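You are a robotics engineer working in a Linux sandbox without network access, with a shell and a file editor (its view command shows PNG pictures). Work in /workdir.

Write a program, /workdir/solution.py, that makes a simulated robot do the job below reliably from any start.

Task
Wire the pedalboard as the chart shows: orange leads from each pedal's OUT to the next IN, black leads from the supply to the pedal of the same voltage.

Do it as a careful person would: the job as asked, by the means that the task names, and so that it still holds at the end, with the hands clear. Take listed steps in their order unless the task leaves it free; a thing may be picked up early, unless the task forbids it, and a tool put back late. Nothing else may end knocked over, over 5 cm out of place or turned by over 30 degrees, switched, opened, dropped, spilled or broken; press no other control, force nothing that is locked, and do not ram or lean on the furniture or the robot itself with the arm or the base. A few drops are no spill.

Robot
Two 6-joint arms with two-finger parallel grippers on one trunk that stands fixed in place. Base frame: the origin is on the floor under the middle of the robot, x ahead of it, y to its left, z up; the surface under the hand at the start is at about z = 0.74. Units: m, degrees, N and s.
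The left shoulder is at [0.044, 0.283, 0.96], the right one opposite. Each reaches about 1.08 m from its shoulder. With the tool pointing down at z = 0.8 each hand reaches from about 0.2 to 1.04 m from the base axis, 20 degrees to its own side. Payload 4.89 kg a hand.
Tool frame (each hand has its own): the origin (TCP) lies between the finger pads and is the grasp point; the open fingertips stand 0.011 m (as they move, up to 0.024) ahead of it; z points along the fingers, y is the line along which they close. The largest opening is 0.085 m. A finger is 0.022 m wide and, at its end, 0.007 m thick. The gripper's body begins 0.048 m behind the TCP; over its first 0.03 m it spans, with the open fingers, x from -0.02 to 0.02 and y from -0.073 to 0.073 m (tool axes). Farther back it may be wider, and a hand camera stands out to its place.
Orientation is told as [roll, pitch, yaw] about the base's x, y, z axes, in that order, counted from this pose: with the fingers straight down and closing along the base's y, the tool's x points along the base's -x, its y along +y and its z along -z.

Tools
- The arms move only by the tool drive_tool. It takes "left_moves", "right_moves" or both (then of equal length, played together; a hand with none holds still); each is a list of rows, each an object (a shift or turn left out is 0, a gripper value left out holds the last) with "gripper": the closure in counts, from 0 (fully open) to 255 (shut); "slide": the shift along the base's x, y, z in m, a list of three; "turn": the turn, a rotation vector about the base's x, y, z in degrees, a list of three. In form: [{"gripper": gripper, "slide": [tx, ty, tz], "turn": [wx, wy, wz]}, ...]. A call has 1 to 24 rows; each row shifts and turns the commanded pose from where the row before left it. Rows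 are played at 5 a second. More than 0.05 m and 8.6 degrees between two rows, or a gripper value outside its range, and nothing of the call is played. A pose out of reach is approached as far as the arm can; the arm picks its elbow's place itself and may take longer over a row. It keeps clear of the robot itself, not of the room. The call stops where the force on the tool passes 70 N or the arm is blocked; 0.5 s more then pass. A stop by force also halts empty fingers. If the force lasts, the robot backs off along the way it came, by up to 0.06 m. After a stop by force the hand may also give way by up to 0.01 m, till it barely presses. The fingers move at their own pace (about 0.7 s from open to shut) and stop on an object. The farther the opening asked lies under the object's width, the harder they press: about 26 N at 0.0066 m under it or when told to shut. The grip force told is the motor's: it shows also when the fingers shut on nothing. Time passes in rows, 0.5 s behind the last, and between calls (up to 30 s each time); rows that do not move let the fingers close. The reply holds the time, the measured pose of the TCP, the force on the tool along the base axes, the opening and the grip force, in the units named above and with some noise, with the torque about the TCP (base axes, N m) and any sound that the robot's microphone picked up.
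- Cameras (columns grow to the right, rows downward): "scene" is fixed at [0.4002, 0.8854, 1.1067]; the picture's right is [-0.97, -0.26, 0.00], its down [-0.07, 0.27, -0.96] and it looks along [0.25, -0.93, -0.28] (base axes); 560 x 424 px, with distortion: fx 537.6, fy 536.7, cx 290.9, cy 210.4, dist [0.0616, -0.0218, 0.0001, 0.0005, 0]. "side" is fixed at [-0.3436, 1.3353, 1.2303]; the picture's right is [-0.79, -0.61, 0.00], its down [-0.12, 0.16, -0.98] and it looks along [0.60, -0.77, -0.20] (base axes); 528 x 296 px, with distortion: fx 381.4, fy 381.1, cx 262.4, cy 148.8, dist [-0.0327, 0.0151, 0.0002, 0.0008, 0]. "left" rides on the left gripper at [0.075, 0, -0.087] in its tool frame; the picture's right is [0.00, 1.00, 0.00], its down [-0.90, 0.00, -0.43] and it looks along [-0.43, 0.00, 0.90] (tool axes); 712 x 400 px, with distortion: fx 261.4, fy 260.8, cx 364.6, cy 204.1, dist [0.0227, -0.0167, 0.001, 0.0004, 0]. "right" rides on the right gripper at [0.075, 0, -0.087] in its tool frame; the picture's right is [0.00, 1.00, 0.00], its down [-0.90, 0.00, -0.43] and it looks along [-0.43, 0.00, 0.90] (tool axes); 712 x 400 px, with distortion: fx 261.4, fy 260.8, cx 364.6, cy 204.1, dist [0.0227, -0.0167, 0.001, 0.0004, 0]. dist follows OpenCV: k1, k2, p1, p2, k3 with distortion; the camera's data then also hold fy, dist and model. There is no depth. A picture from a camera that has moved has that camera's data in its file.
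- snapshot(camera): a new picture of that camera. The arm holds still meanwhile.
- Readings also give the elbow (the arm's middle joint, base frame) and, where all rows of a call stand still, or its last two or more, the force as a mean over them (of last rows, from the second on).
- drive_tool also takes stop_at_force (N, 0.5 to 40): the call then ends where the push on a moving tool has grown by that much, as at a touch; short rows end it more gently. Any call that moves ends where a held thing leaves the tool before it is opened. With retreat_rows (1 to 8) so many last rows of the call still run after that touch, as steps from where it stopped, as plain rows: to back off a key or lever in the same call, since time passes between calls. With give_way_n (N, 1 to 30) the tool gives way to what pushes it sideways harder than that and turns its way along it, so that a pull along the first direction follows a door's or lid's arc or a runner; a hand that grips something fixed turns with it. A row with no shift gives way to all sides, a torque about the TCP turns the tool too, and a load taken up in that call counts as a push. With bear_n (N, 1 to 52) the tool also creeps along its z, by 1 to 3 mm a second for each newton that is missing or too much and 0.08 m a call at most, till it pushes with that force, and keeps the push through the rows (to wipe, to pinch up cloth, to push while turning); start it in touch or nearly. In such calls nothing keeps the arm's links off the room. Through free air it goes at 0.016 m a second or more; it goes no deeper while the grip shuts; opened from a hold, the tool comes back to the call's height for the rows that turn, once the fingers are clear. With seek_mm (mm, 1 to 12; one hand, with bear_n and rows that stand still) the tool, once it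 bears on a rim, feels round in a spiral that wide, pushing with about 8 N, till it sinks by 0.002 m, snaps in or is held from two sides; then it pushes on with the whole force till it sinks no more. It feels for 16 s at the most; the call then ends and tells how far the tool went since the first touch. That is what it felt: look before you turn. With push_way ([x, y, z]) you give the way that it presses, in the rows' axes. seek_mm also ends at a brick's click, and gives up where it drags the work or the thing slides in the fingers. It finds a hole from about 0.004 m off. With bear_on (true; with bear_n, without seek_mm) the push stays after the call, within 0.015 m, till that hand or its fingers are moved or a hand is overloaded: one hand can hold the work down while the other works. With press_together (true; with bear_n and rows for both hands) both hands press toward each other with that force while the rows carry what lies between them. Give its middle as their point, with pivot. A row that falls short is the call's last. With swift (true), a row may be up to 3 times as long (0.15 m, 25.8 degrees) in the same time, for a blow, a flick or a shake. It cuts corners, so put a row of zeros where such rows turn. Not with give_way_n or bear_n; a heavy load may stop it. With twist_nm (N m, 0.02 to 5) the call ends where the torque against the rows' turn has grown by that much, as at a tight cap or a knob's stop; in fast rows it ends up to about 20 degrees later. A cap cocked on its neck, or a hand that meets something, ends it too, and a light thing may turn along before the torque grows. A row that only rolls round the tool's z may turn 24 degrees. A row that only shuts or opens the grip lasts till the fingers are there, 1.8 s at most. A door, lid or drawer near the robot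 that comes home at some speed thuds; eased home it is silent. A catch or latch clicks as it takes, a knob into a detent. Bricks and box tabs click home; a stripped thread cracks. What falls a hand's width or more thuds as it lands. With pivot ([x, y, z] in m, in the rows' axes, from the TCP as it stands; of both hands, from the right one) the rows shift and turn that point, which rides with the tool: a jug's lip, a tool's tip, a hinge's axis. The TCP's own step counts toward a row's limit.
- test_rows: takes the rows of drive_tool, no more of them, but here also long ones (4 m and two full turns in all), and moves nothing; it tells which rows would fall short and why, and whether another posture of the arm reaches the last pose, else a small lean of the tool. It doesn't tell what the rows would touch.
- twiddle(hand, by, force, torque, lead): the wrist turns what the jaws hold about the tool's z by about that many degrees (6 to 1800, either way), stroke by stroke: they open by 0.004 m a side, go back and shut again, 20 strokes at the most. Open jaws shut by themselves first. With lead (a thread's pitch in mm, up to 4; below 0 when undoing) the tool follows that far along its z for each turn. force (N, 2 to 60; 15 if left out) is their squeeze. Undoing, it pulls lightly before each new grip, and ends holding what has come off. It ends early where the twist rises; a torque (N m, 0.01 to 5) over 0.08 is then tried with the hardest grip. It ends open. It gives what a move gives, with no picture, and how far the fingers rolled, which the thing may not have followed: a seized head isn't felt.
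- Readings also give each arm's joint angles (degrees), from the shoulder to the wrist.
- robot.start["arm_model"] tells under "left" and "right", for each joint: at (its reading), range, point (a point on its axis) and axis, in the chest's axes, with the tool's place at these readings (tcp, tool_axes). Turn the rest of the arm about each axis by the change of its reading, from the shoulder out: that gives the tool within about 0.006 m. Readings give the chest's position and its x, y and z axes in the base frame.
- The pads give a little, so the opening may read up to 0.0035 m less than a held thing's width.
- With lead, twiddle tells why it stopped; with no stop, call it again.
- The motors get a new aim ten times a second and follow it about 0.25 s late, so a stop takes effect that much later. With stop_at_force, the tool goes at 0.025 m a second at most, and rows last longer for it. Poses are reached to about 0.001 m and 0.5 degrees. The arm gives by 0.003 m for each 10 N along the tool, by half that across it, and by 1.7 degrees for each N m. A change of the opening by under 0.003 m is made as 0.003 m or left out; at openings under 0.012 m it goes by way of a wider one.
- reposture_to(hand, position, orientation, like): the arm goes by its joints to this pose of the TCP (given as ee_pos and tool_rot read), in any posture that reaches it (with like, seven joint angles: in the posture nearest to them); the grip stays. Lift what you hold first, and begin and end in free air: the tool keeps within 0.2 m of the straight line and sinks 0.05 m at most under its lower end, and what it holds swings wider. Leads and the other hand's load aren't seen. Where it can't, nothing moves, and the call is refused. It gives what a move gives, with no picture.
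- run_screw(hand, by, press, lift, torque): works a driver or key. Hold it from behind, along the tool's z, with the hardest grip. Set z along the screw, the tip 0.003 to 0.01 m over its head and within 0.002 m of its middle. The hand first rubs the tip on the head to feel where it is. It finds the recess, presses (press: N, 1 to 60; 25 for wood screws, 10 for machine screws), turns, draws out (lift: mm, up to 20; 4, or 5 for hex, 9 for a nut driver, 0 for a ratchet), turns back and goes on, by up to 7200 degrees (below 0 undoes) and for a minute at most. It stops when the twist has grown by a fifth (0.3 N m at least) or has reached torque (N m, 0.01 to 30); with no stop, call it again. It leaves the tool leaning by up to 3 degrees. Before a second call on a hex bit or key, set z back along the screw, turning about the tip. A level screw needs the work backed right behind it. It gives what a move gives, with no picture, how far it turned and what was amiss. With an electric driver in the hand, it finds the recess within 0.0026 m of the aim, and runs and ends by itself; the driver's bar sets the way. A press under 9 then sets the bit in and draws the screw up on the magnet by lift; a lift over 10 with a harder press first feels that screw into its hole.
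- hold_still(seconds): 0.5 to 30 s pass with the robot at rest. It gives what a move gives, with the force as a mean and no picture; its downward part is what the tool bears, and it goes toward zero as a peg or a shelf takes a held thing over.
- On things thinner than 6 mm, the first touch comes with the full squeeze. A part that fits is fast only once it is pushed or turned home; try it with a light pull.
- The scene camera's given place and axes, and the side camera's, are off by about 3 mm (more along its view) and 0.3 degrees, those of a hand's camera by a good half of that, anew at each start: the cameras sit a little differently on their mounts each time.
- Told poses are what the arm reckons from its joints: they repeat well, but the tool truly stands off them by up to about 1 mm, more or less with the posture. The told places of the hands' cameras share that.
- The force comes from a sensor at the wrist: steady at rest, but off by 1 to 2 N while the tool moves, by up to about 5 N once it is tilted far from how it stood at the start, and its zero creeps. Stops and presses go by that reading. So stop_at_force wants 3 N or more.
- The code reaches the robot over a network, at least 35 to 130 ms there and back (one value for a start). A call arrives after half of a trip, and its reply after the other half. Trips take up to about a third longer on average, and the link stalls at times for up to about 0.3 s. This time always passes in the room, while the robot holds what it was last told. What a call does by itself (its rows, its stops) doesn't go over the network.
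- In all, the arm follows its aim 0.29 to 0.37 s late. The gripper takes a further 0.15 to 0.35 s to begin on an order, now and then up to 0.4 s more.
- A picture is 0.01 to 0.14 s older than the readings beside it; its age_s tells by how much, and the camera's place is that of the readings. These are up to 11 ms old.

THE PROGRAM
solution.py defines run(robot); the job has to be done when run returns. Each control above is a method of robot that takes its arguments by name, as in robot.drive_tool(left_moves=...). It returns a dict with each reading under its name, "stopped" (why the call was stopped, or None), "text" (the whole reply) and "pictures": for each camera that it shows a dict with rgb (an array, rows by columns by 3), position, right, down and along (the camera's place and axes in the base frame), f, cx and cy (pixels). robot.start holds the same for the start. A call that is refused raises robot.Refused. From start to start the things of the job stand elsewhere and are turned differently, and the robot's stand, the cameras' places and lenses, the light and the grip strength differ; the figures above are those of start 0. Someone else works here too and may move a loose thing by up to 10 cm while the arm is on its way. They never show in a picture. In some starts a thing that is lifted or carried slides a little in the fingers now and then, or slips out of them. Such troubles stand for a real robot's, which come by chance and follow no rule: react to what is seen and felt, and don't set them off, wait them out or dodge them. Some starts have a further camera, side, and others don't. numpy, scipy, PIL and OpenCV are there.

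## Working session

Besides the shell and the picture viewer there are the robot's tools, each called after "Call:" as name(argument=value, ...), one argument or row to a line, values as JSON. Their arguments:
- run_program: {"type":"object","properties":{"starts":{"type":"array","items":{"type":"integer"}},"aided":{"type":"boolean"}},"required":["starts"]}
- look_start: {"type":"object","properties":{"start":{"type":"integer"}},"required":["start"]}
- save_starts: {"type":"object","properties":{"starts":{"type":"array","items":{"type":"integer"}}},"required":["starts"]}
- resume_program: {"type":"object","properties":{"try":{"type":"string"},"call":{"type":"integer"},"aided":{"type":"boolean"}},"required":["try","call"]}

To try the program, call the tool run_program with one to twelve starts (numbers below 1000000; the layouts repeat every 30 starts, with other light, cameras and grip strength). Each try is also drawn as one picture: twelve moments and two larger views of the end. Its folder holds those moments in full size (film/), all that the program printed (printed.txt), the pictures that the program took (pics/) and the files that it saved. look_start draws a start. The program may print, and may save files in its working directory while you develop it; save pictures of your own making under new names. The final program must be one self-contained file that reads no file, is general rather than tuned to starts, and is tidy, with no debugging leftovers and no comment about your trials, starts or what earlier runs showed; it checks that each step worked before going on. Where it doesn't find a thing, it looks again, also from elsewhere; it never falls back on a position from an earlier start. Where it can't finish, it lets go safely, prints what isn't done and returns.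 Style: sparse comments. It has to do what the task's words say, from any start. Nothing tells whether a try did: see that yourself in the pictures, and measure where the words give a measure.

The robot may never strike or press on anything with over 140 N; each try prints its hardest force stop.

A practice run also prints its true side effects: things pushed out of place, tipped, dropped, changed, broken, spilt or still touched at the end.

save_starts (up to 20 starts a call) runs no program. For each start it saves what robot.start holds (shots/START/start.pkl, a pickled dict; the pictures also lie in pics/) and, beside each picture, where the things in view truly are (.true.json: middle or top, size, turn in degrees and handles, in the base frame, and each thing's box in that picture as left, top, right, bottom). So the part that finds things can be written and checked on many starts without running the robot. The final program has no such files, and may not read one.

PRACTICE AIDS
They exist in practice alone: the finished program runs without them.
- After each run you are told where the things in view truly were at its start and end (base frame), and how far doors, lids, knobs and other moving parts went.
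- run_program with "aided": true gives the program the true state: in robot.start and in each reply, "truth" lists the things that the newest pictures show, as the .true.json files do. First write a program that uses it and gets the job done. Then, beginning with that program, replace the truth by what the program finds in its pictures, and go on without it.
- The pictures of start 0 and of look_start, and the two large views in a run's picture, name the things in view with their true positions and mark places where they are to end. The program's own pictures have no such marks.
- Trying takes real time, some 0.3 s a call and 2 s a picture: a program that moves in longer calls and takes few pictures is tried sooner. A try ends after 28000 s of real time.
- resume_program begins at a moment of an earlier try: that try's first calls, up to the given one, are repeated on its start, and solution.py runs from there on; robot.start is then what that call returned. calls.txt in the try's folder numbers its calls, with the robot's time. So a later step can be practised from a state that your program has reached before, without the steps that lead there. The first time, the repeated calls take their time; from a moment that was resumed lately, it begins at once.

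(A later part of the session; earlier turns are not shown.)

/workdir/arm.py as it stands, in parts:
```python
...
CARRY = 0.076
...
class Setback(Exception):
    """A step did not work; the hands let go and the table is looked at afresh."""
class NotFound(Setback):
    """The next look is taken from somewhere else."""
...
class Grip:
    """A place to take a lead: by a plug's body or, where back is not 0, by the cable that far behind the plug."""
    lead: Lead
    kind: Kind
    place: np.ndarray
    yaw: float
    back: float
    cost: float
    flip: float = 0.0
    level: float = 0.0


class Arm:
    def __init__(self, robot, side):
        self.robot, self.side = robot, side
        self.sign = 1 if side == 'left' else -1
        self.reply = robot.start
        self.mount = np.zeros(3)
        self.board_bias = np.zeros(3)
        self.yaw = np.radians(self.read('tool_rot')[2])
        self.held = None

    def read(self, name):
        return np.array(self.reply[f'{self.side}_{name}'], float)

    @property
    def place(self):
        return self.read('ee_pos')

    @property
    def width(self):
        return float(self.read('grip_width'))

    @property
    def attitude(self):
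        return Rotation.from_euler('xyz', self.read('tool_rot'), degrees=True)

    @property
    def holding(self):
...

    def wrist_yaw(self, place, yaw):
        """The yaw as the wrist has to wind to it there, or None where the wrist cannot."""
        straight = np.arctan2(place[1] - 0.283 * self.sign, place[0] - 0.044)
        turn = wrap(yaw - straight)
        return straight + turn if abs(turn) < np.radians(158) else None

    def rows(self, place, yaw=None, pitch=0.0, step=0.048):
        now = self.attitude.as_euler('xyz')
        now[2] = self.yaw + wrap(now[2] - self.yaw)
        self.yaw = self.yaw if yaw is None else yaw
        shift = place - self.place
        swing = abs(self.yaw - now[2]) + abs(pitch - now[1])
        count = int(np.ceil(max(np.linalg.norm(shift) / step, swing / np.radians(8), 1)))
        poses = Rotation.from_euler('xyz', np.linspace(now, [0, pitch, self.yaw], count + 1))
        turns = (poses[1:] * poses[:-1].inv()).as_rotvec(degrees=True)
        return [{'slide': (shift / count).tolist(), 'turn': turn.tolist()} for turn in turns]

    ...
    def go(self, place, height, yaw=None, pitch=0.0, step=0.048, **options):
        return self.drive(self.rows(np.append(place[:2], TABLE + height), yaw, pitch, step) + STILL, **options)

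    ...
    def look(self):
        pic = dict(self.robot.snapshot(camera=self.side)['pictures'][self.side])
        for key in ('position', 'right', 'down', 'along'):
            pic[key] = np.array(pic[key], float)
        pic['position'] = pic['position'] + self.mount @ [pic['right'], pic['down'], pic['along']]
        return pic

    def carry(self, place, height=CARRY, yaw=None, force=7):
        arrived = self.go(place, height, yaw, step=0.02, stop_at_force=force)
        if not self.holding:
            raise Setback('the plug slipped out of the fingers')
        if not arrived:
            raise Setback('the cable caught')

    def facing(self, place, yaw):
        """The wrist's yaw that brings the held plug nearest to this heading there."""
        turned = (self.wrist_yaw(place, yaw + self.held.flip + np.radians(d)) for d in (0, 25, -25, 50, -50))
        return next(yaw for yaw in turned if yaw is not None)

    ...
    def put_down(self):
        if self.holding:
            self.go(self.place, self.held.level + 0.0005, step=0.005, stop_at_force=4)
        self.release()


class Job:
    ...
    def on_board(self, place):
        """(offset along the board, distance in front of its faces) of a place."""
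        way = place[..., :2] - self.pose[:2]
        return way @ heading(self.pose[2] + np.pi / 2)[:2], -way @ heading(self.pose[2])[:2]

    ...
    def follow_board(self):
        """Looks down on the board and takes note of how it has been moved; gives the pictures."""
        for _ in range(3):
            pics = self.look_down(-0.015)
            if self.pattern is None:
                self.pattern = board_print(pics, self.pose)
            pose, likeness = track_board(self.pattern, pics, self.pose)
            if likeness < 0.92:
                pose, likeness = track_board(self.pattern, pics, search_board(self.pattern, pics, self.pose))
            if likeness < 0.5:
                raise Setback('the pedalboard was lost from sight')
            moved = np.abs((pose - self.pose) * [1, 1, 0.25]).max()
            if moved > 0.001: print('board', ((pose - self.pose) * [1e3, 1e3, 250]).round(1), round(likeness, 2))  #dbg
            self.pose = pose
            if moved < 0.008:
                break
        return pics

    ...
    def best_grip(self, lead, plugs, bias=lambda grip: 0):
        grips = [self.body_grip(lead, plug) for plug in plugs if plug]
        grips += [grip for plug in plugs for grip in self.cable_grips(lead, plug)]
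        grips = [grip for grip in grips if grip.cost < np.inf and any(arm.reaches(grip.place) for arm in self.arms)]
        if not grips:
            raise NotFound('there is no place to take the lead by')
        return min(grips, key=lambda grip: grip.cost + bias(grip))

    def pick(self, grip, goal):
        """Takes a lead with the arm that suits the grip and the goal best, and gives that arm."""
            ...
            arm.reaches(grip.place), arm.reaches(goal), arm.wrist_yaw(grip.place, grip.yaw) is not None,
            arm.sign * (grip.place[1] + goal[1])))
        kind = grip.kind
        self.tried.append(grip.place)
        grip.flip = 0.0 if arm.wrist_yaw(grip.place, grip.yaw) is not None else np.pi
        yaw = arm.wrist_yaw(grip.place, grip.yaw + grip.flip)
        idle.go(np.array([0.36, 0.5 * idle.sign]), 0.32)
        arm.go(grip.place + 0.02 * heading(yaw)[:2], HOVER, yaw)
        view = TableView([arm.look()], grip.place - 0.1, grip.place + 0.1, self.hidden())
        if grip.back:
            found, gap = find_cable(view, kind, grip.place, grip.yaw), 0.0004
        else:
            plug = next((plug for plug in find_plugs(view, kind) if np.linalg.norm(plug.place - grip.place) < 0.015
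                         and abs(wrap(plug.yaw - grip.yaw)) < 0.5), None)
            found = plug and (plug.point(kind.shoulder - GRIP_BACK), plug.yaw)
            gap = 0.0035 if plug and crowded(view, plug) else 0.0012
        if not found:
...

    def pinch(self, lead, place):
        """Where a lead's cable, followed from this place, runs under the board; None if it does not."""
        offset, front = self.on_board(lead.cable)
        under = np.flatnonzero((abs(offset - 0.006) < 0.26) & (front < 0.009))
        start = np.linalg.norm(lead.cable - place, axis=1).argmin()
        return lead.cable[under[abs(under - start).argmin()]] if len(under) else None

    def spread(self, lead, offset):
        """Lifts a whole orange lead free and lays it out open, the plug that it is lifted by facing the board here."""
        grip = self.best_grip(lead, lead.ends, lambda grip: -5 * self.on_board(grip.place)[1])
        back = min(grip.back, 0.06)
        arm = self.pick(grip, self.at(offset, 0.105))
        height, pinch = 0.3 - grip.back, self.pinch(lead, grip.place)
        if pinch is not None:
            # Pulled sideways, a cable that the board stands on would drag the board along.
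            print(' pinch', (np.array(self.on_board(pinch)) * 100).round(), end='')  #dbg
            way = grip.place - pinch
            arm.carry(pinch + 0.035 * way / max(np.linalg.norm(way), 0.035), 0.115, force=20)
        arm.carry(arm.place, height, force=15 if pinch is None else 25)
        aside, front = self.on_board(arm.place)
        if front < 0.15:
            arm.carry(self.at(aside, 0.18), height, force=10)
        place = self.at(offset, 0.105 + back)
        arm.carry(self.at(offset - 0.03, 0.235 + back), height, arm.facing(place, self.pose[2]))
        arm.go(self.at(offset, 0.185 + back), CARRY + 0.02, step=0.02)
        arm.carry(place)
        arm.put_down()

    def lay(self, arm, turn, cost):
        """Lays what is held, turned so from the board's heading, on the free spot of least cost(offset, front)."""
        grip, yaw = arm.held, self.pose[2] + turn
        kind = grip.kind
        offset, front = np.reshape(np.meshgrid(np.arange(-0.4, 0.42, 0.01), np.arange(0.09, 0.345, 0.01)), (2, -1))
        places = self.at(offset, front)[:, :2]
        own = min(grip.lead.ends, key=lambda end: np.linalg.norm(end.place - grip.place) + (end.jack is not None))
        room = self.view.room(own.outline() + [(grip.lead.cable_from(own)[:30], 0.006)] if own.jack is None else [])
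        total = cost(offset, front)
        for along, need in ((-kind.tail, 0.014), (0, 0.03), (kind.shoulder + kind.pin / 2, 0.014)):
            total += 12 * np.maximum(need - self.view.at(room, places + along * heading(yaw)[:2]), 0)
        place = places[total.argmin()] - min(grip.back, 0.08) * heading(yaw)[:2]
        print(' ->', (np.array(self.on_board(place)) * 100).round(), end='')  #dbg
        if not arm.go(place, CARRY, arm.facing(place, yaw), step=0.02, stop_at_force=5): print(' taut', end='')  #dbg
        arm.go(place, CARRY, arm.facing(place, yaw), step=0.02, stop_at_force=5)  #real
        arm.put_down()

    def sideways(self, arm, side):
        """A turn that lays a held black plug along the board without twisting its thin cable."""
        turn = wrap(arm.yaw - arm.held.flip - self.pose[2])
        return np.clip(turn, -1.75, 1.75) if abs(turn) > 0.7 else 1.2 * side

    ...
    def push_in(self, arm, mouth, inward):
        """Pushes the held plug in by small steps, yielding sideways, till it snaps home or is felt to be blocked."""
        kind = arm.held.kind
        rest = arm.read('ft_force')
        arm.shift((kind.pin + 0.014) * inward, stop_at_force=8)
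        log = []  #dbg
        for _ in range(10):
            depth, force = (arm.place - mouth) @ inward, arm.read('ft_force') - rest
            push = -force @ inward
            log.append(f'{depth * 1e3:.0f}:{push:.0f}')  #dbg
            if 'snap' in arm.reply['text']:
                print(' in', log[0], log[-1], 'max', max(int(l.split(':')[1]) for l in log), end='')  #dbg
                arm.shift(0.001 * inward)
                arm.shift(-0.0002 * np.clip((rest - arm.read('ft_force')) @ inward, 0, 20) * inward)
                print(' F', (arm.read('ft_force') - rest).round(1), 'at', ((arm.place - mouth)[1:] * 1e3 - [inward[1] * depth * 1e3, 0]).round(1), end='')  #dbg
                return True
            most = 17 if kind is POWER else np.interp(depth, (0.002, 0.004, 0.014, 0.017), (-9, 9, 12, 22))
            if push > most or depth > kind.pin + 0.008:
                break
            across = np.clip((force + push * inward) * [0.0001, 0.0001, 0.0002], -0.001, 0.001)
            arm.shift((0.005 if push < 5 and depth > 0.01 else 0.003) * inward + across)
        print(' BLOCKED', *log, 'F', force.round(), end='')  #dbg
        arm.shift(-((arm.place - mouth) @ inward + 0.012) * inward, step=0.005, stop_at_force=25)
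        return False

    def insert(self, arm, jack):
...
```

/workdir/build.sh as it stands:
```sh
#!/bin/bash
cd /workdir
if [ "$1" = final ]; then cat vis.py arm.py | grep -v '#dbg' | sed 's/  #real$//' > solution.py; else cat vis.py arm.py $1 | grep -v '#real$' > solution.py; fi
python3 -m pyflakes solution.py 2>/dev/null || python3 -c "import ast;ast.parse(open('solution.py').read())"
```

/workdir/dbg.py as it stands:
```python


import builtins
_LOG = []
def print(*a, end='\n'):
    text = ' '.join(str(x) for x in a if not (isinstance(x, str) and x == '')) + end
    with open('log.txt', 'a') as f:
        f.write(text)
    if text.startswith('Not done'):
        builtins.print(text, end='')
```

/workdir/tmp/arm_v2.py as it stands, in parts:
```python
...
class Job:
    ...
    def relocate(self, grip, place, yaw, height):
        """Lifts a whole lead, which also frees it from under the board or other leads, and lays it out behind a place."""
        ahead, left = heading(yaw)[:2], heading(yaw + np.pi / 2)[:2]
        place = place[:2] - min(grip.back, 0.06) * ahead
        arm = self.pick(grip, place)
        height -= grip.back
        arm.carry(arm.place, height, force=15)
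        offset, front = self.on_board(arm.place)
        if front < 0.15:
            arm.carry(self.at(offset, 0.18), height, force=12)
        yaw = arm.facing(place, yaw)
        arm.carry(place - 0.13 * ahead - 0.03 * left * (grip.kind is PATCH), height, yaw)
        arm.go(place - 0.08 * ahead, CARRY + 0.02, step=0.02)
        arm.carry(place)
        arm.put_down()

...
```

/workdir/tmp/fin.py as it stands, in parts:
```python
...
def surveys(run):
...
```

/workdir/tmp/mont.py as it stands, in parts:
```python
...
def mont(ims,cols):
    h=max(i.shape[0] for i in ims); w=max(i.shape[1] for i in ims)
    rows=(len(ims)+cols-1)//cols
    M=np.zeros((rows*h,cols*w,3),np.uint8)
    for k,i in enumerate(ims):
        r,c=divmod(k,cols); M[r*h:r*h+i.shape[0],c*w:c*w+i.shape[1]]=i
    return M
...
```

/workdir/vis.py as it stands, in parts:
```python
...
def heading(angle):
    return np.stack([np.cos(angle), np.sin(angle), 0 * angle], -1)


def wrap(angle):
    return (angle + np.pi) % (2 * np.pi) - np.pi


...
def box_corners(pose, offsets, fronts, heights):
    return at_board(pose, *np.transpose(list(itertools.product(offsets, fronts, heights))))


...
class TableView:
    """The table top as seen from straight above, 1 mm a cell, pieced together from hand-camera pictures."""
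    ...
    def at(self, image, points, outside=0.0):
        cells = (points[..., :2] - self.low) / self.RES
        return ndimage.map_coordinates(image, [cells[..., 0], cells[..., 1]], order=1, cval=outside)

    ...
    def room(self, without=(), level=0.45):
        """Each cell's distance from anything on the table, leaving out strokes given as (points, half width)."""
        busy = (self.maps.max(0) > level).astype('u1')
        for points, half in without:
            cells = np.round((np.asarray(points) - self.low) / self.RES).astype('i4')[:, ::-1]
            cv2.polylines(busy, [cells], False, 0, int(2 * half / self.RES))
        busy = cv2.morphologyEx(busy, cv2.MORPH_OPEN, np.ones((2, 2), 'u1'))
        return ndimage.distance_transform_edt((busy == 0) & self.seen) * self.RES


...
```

View /workdir/tmp/a.png

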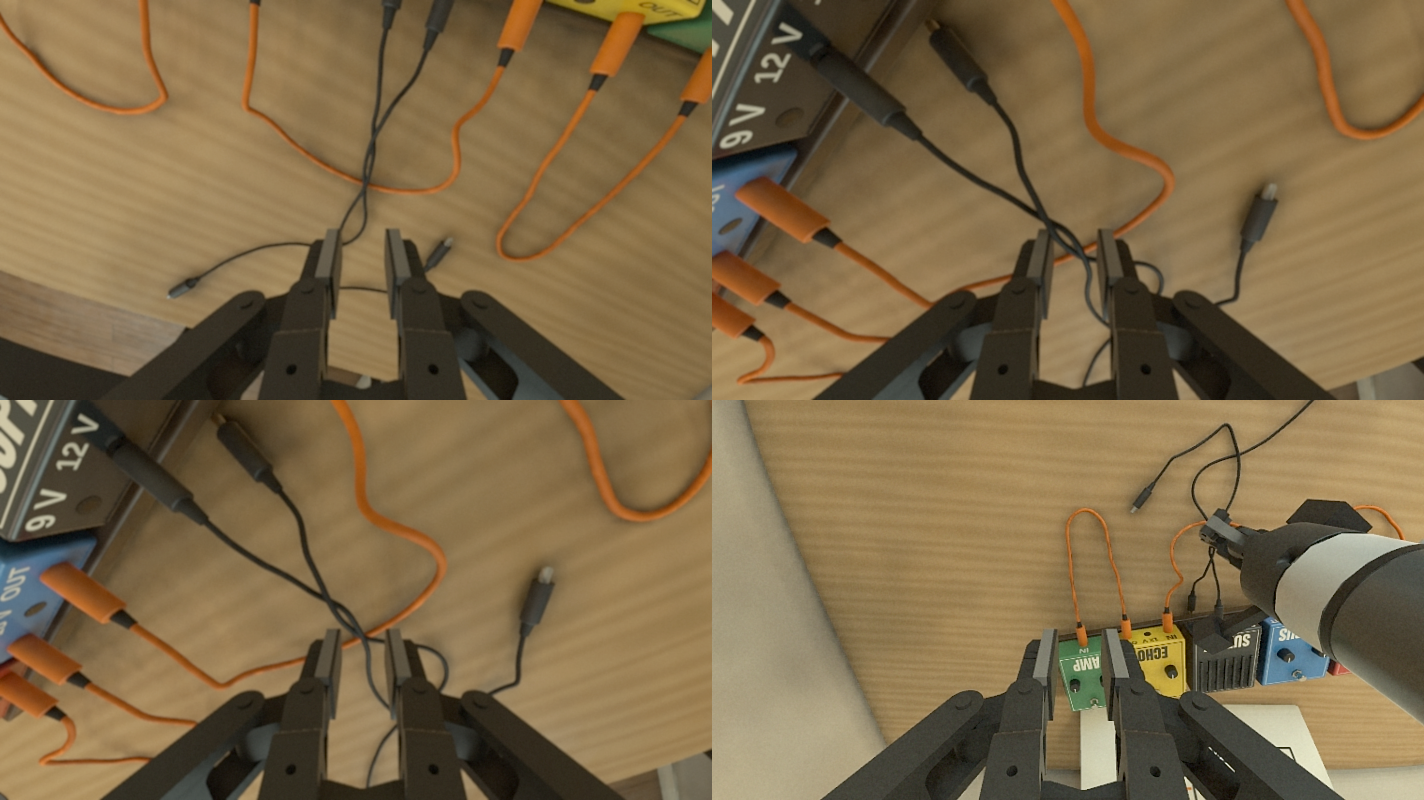

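```bash
cd /workdir && python3 - <<'E'
s=open('arm.py').read()
def rep(a,b,n=1):
    global s
    assert s.count(a)==n,(a,s.count(a))
    s=s.replace(a,b)
rep("""        self.yaw = np.radians(self.read('tool_rot')[2])
""","")
rep("""    @property
    def holding(self):""","""    @property
    def yaw(self):
        return self.wrist_yaw(self.place, np.radians(self.read('tool_rot')[2]), 181)

    @property
    def holding(self):""")
rep("""    def wrist_yaw(self, place, yaw):""","""    def wrist_yaw(self, place, yaw, limit=158):""")
rep("if abs(turn) < np.radians(158) else None","if abs(turn) < np.radians(limit) else None")
rep("""        now = self.attitude.as_euler('xyz')
        now[2] = self.yaw + wrap(now[2] - self.yaw)
        self.yaw = self.yaw if yaw is None else yaw
        shift = place - self.place
        swing = abs(self.yaw - now[2]) + abs(pitch - now[1])
        count = int(np.ceil(max(np.linalg.norm(shift) / step, swing / np.radians(8), 1)))
        poses = Rotation.from_euler('xyz', np.linspace(now, [0, pitch, self.yaw], count + 1))
""","""        now = np.append(self.attitude.as_euler('xyz')[:2], self.yaw)
        goal = np.array([0, pitch, self.yaw if yaw is None else yaw])
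        shift = place - self.place
        count = int(np.ceil(max(np.linalg.norm(shift) / step, np.abs(goal - now).sum() / np.radians(8), 1)))
        poses = Rotation.from_euler('xyz', np.linspace(now, goal, count + 1))
""")
rep("""    level: float = 0.0
""","""    level: float = 0.0
    slack: np.ndarray = None
""")
rep("""        view = TableView([arm.look()], grip.place - 0.1""","""        grip.slack = arm.read('ft_force')
        view = TableView([arm.look()], grip.place - 0.1""")
old=s[s.index("    def pinch(self"):s.index("    def lay(self")]
rep(old,'''    def pinch(self, lead, place):
        """Where a lead's cable, followed from this place, may run under the board; None if it keeps clear."""
        offset, front = self.on_board(lead.cable)
        under = np.flatnonzero((abs(offset - 0.006) < 0.272) & (front < 0.017))
        start = np.linalg.norm(lead.cable - place, axis=1).argmin()
        return lead.cable[under[abs(under - start).argmin()]] if len(under) else None

    def pull_free(self, arm, pinch):
        """Draws a cable from under the board; a steep pull eases the board off it where a flat one would drag it."""
        grip = arm.held
        print(' pinch', (np.array(self.on_board(pinch)) * 100).round(), end='')  #dbg
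        side = np.sign(self.on_board(grip.place)[0] - self.on_board(pinch)[0] + 1e-9)
        slope = 0.4 * heading(self.pose[2] + side * np.radians(98))[:2]
        low = max(0.85 * np.linalg.norm(grip.place - pinch), CARRY)
        for height in (low, max(0.345 - grip.back, low)):
            arm.carry(pinch + height * slope, height, force=22)
        print(f' F{np.linalg.norm(arm.read("ft_force") - grip.slack):.0f}', end='')  #dbg
        if np.linalg.norm(arm.read('ft_force') - grip.slack) > 7:
            arm.go(pinch + low * slope, low, step=0.01)
            raise Setback('the cable is stuck under the board')
        arm.carry(pinch + (height + 0.04) * slope, height + 0.04, force=15)

    def spread(self, lead, offset):
        """Lifts a whole orange lead free and lays it out open, the plug that it is lifted by facing the board here."""
        grip = self.best_grip(lead, lead.ends, lambda grip: -5 * self.on_board(grip.place)[1])
        back = min(grip.back, 0.06)
        arm = self.pick(grip, self.at(offset, 0.105))
        height, pinch = 0.3 - grip.back, self.pinch(lead, grip.place)
        if pinch is None:
            arm.carry(arm.place, height)
        else:
            self.pull_free(arm, pinch)
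        aside, front = self.on_board(arm.place)
        if front < 0.15:
            arm.carry(self.at(min(aside, 0.38), 0.18), height)
        place = self.at(offset, 0.105 + back)
        arm.carry(self.at(offset - 0.03, 0.235 + back), height, arm.facing(place, self.pose[2]))
        arm.go(self.at(offset, 0.185 + back), CARRY + 0.02, step=0.02)
        arm.carry(place)
        arm.put_down()

''')
rep("""        turn = wrap(arm.yaw - arm.held.flip - self.pose[2])
""","""        turn = arm.yaw - self.pose[2]
        turn -= np.sign(turn) * arm.held.flip
""")
rep("""            if likeness < 0.5:
                raise Setback('the pedalboard was lost from sight')
""","""            if likeness < 0.5:
                self.pose = self.pattern = None
                raise NotFound('the pedalboard was lost from sight')
""")
rep("""        print(' BLOCKED', *log, 'F', force.round(), end='')  #dbg
        arm.shift(-((arm.place - mouth) @ inward + 0.012) * inward, step=0.005, stop_at_force=25)
        return False
""","""        print(' BLOCKED', *log, 'F', force.round(), 'at', ((arm.place - mouth)[1:] * 1e3 - [inward[1] * depth * 1e3, 0]).round(1), end='')  #dbg
        arm.look()  #dbg
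        arm.shift(-((arm.place - mouth) @ inward + 0.012) * inward, step=0.005, stop_at_force=25)
        if depth > kind.pin + 0.004:
            raise Setback('the board gave way')
        return False
""")
open('arm.py','w').write(s)
s=open('vis.py').read()
rep("""        return ndimage.distance_transform_edt((busy == 0) & self.seen) * self.RES
""","""        table = cv2.morphologyEx(self.wood, cv2.MORPH_CLOSE, np.ones((35, 35), 'u1')) > 0
        return ndimage.distance_transform_edt((busy == 0) & self.seen & table) * self.RES
""")
open('vis.py','w').write(s)
E
./build.sh dbg.py; cat tmp/mock.py | head -60; cat > tmp/room.py <<'E'
import sys
sys.path.insert(0,'/workdir/tmp')
from fin import *
ims=[]
for run in ('017_start66','017_start67','017_start41','017_start53'):
    pose,sv,P=surveys(run)
    hid=[box_corners(pose, (-0.258, 0.27), (0.009, -0.3), (0, 0.016)),box_corners(pose, (-0.25, 0.262), (0.002, -0.3), (0, 0.08))]
    v=TableView(sv[4],(pose[0]-0.48,pose[1]-0.58),(pose[0]+0.1,pose[1]+0.62),hid)
    im=(255*(np.clip(v.rgb,0,255)/255)**0.7).astype('u1')
    r=v.room(); im[(r>0.029)&(r<0.032)]=(0,255,0); im[(r>0)&(r<0.002)]=(255,0,255)
    ims.append(cv2.resize(im[::-1,::-1,::-1],None,fx=0.72,fy=0.72,interpolation=cv2.INTER_AREA))
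cv2.imwrite('tmp/a.png',mont(ims,2))
E
python3 tmp/room.py
```

```text
import sys,pickle,random
sys.path.insert(0,'/workdir/tmp')
from rl import *
from scipy.spatial.transform import Rotation as R
import solution as S
run=sys.argv[1]; P=pics(run)
start=pickle.load(open(f'/workdir/shots/{int(run.split("start")[1])%30}/start.pkl','rb'))
keys=[k for k in P if not k.startswith('000') and ('left' in k or 'right' in k)]
class Robot:
    class Refused(Exception): pass
    def __init__(s):
        s.start=start; s.p={a:np.array(start[a+'_ee_pos']) for a in('left','right')}; s.r={a:R.identity() for a in s.p}; s.w={a:0.085 for a in s.p}; s.t=0; s.n=0
    def reply(s):
        d={'stopped':None,'text':'heard: snap' if random.random()<0.3 else ''}
        for a in s.p:
            d.update({a+'_ee_pos':s.p[a].tolist(),a+'_tool_rot':s.r[a].as_euler('xyz',degrees=True).tolist(),a+'_ft_force':[0,0,0],a+'_grip_width':s.w[a]})
        return d
    def drive_tool(s,left_moves=None,right_moves=None,**k):
        s.n+=1
        for a,rows in (('left',left_moves),('right',right_moves)):
            assert rows is None or 1<=len(rows)<=24
            for r in rows or []:
                sl=np.array(r.get('slide',[0,0,0])); tu=np.array(r.get('turn',[0,0,0]))
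                assert np.linalg.norm(sl)<=0.05 and np.linalg.norm(tu)<=8.6,(sl,tu)
                s.p[a]=s.p[a]+sl; s.r[a]=R.from_rotvec(tu,degrees=True)*s.r[a]
                if 'gripper' in r: s.w[a]=0.013 if r['gripper']==255 else 0.022
        return s.reply()
    def snapshot(s,camera):
        pos=s.p[camera]+s.r[camera].apply([-0.075,0,0.087])
        s.t+=float(sys.argv[2])
        k=min((k for k in keys if camera in k),key=lambda k:np.linalg.norm(P[k]['position']-pos)+0.0002*abs(keys.index(k)-s.t))
        if np.linalg.norm(P[k]['position']-pos)>0.03 and pos[2]<1.0:
            k=min((k for k in keys if camera in k and P[k]['position'][2]>1.1),key=lambda k:np.linalg.norm(P[k]['position']-pos)+0.002*abs(keys.index(k)-s.t))
        return {'pictures':{camera:P[k]}}
random.seed(1)
r=Robot(); S.run(r); print(r.n)
```

View /workdir/tmp/a.png

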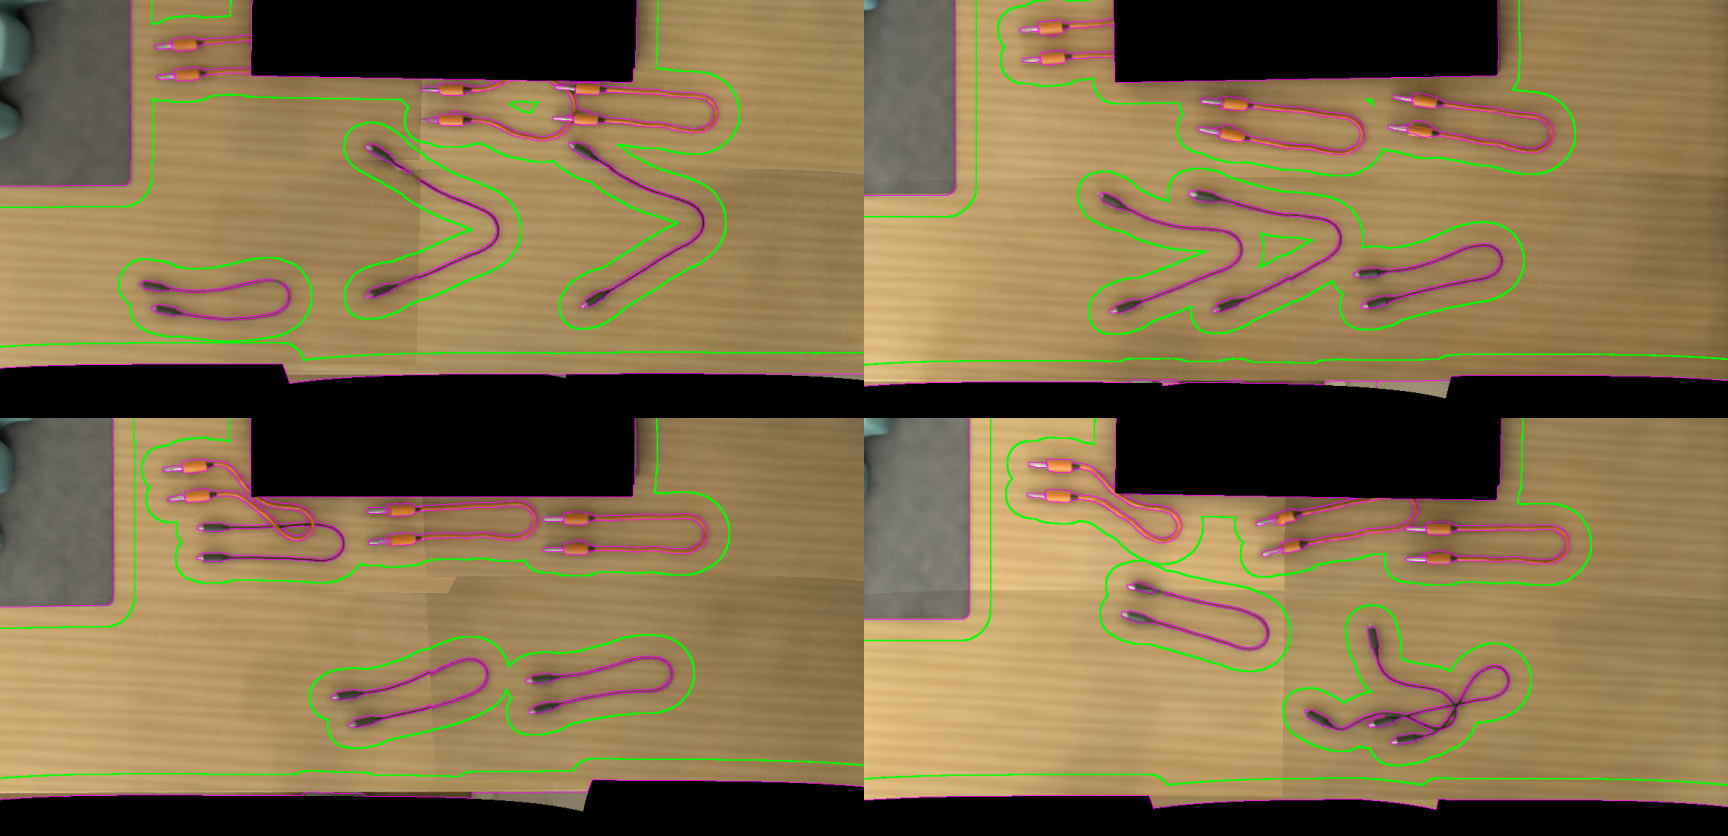

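```bash
cd /workdir && python3 - <<'E'
s=open('arm.py').read()
def rep(a,b,n=1):
    global s
    assert s.count(a)==n,(a,s.count(a))
    s=s.replace(a,b)
rep('''may run under the board; None if it keeps clear."""''','''may run under an end of the board; None if it keeps clear."""''')
rep("(abs(offset - 0.006) < 0.272) & (front < 0.017)","(abs(abs(offset - 0.006) - 0.225) < 0.047) & (front < 0.017)")
rep("""        side = np.sign(self.on_board(grip.place)[0] - self.on_board(pinch)[0] + 1e-9)
        slope = 0.4 * heading(self.pose[2] + side * np.radians(98))[:2]
        low = max(0.85 * np.linalg.norm(grip.place - pinch), CARRY)
""","""        slope = 0.4 * heading(self.pose[2] + np.sign(self.on_board(pinch)[0]) * np.radians(98))[:2]
        low = max(0.85 * np.linalg.norm(grip.place - pinch), 0.1)
""")
rep("""            arm.carry(arm.place, height)
""","""            arm.carry(arm.place, height, force=15)
""")
open('arm.py','w').write(s)
E
./build.sh dbg.py; rm -f log.txt; timeout 500 python3 tmp/mock.py 017_start64 1.0; head -c 1200 log.txt; rm -f log.txt
```

```text
Not done: FUZZ OUT to CHORUS IN
Not done: CHORUS OUT to ECHO IN
Not done: ECHO OUT to AMP IN
Not done: SUPPLY to ECHO
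Not done: SUPPLY to CHORUS
Not done: SUPPLY to FUZZ
302
[ 0.6921 -0.0279 -0.0382] [ 0.6933 -0.0273 -0.0345] (19, 17) [[0.0002, -0.0018, -0.0037], [0.0001, -0.0008, -0.002]]

park l@9,21,69 c0.0 -> [ 9. 32.]
park l@9,21,69 c0.7 -> [10. 32.]
park l@8,17,55 c0.0 -> [ 8. 28.]
park SETBACK the lead is no longer there
park l@41,13,58 c0.7 -> [41. 28.]
spread l@37,3,118 c0.0 w13.0 pinch [27. -7.] F0board [ 10.4   3.4 -10.4] 0.99
board [ 2.6  0.9 -2.1] 0.99

first 0.137 [26. 12.] l@15,21,-59 c0.0 w13.0 grip -0.3,0.0,0.3 hole [[-0.4, -1.2]] BLOCKED 35:0 40:0 F [0. 0. 0.] at [0. 0.] SETBACK the board gave way -> [ 6. 15.]
first 0.137 [24. 11.] l@15,21,-59 c0.7 w13.0 grip -0.3,0.0,0.6 hole [[-0.4, -1.2]] BLOCKED 35:0 40:0 F [0. 0. 0.] at [0. 0.] SETBACK the board gave way -> [ 6. 15.]
spread l@25,11,39 c0.0 w13.0
spread SETBACK the lead is no longer there
spread SETBACK the lead is no longer there
spread l@15,14,-40 c1.4 cable0.13 w13.0
spread SETBACK the lead is no longer there
spread l@21,17,46 c1.5 cable0.18 w13.0
spread SETBACK the lead is no longer there
spread l@14,12,-29 c1.3 cable0.11 w13.0
spread l@22,13,8 c1.4 cable0.14 w13.0
spread l@13,10,-15 c1.3 cable0.09 w13.0
spread SETBACK the lead is no longer there
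park SETBACK the lead is no lo
```

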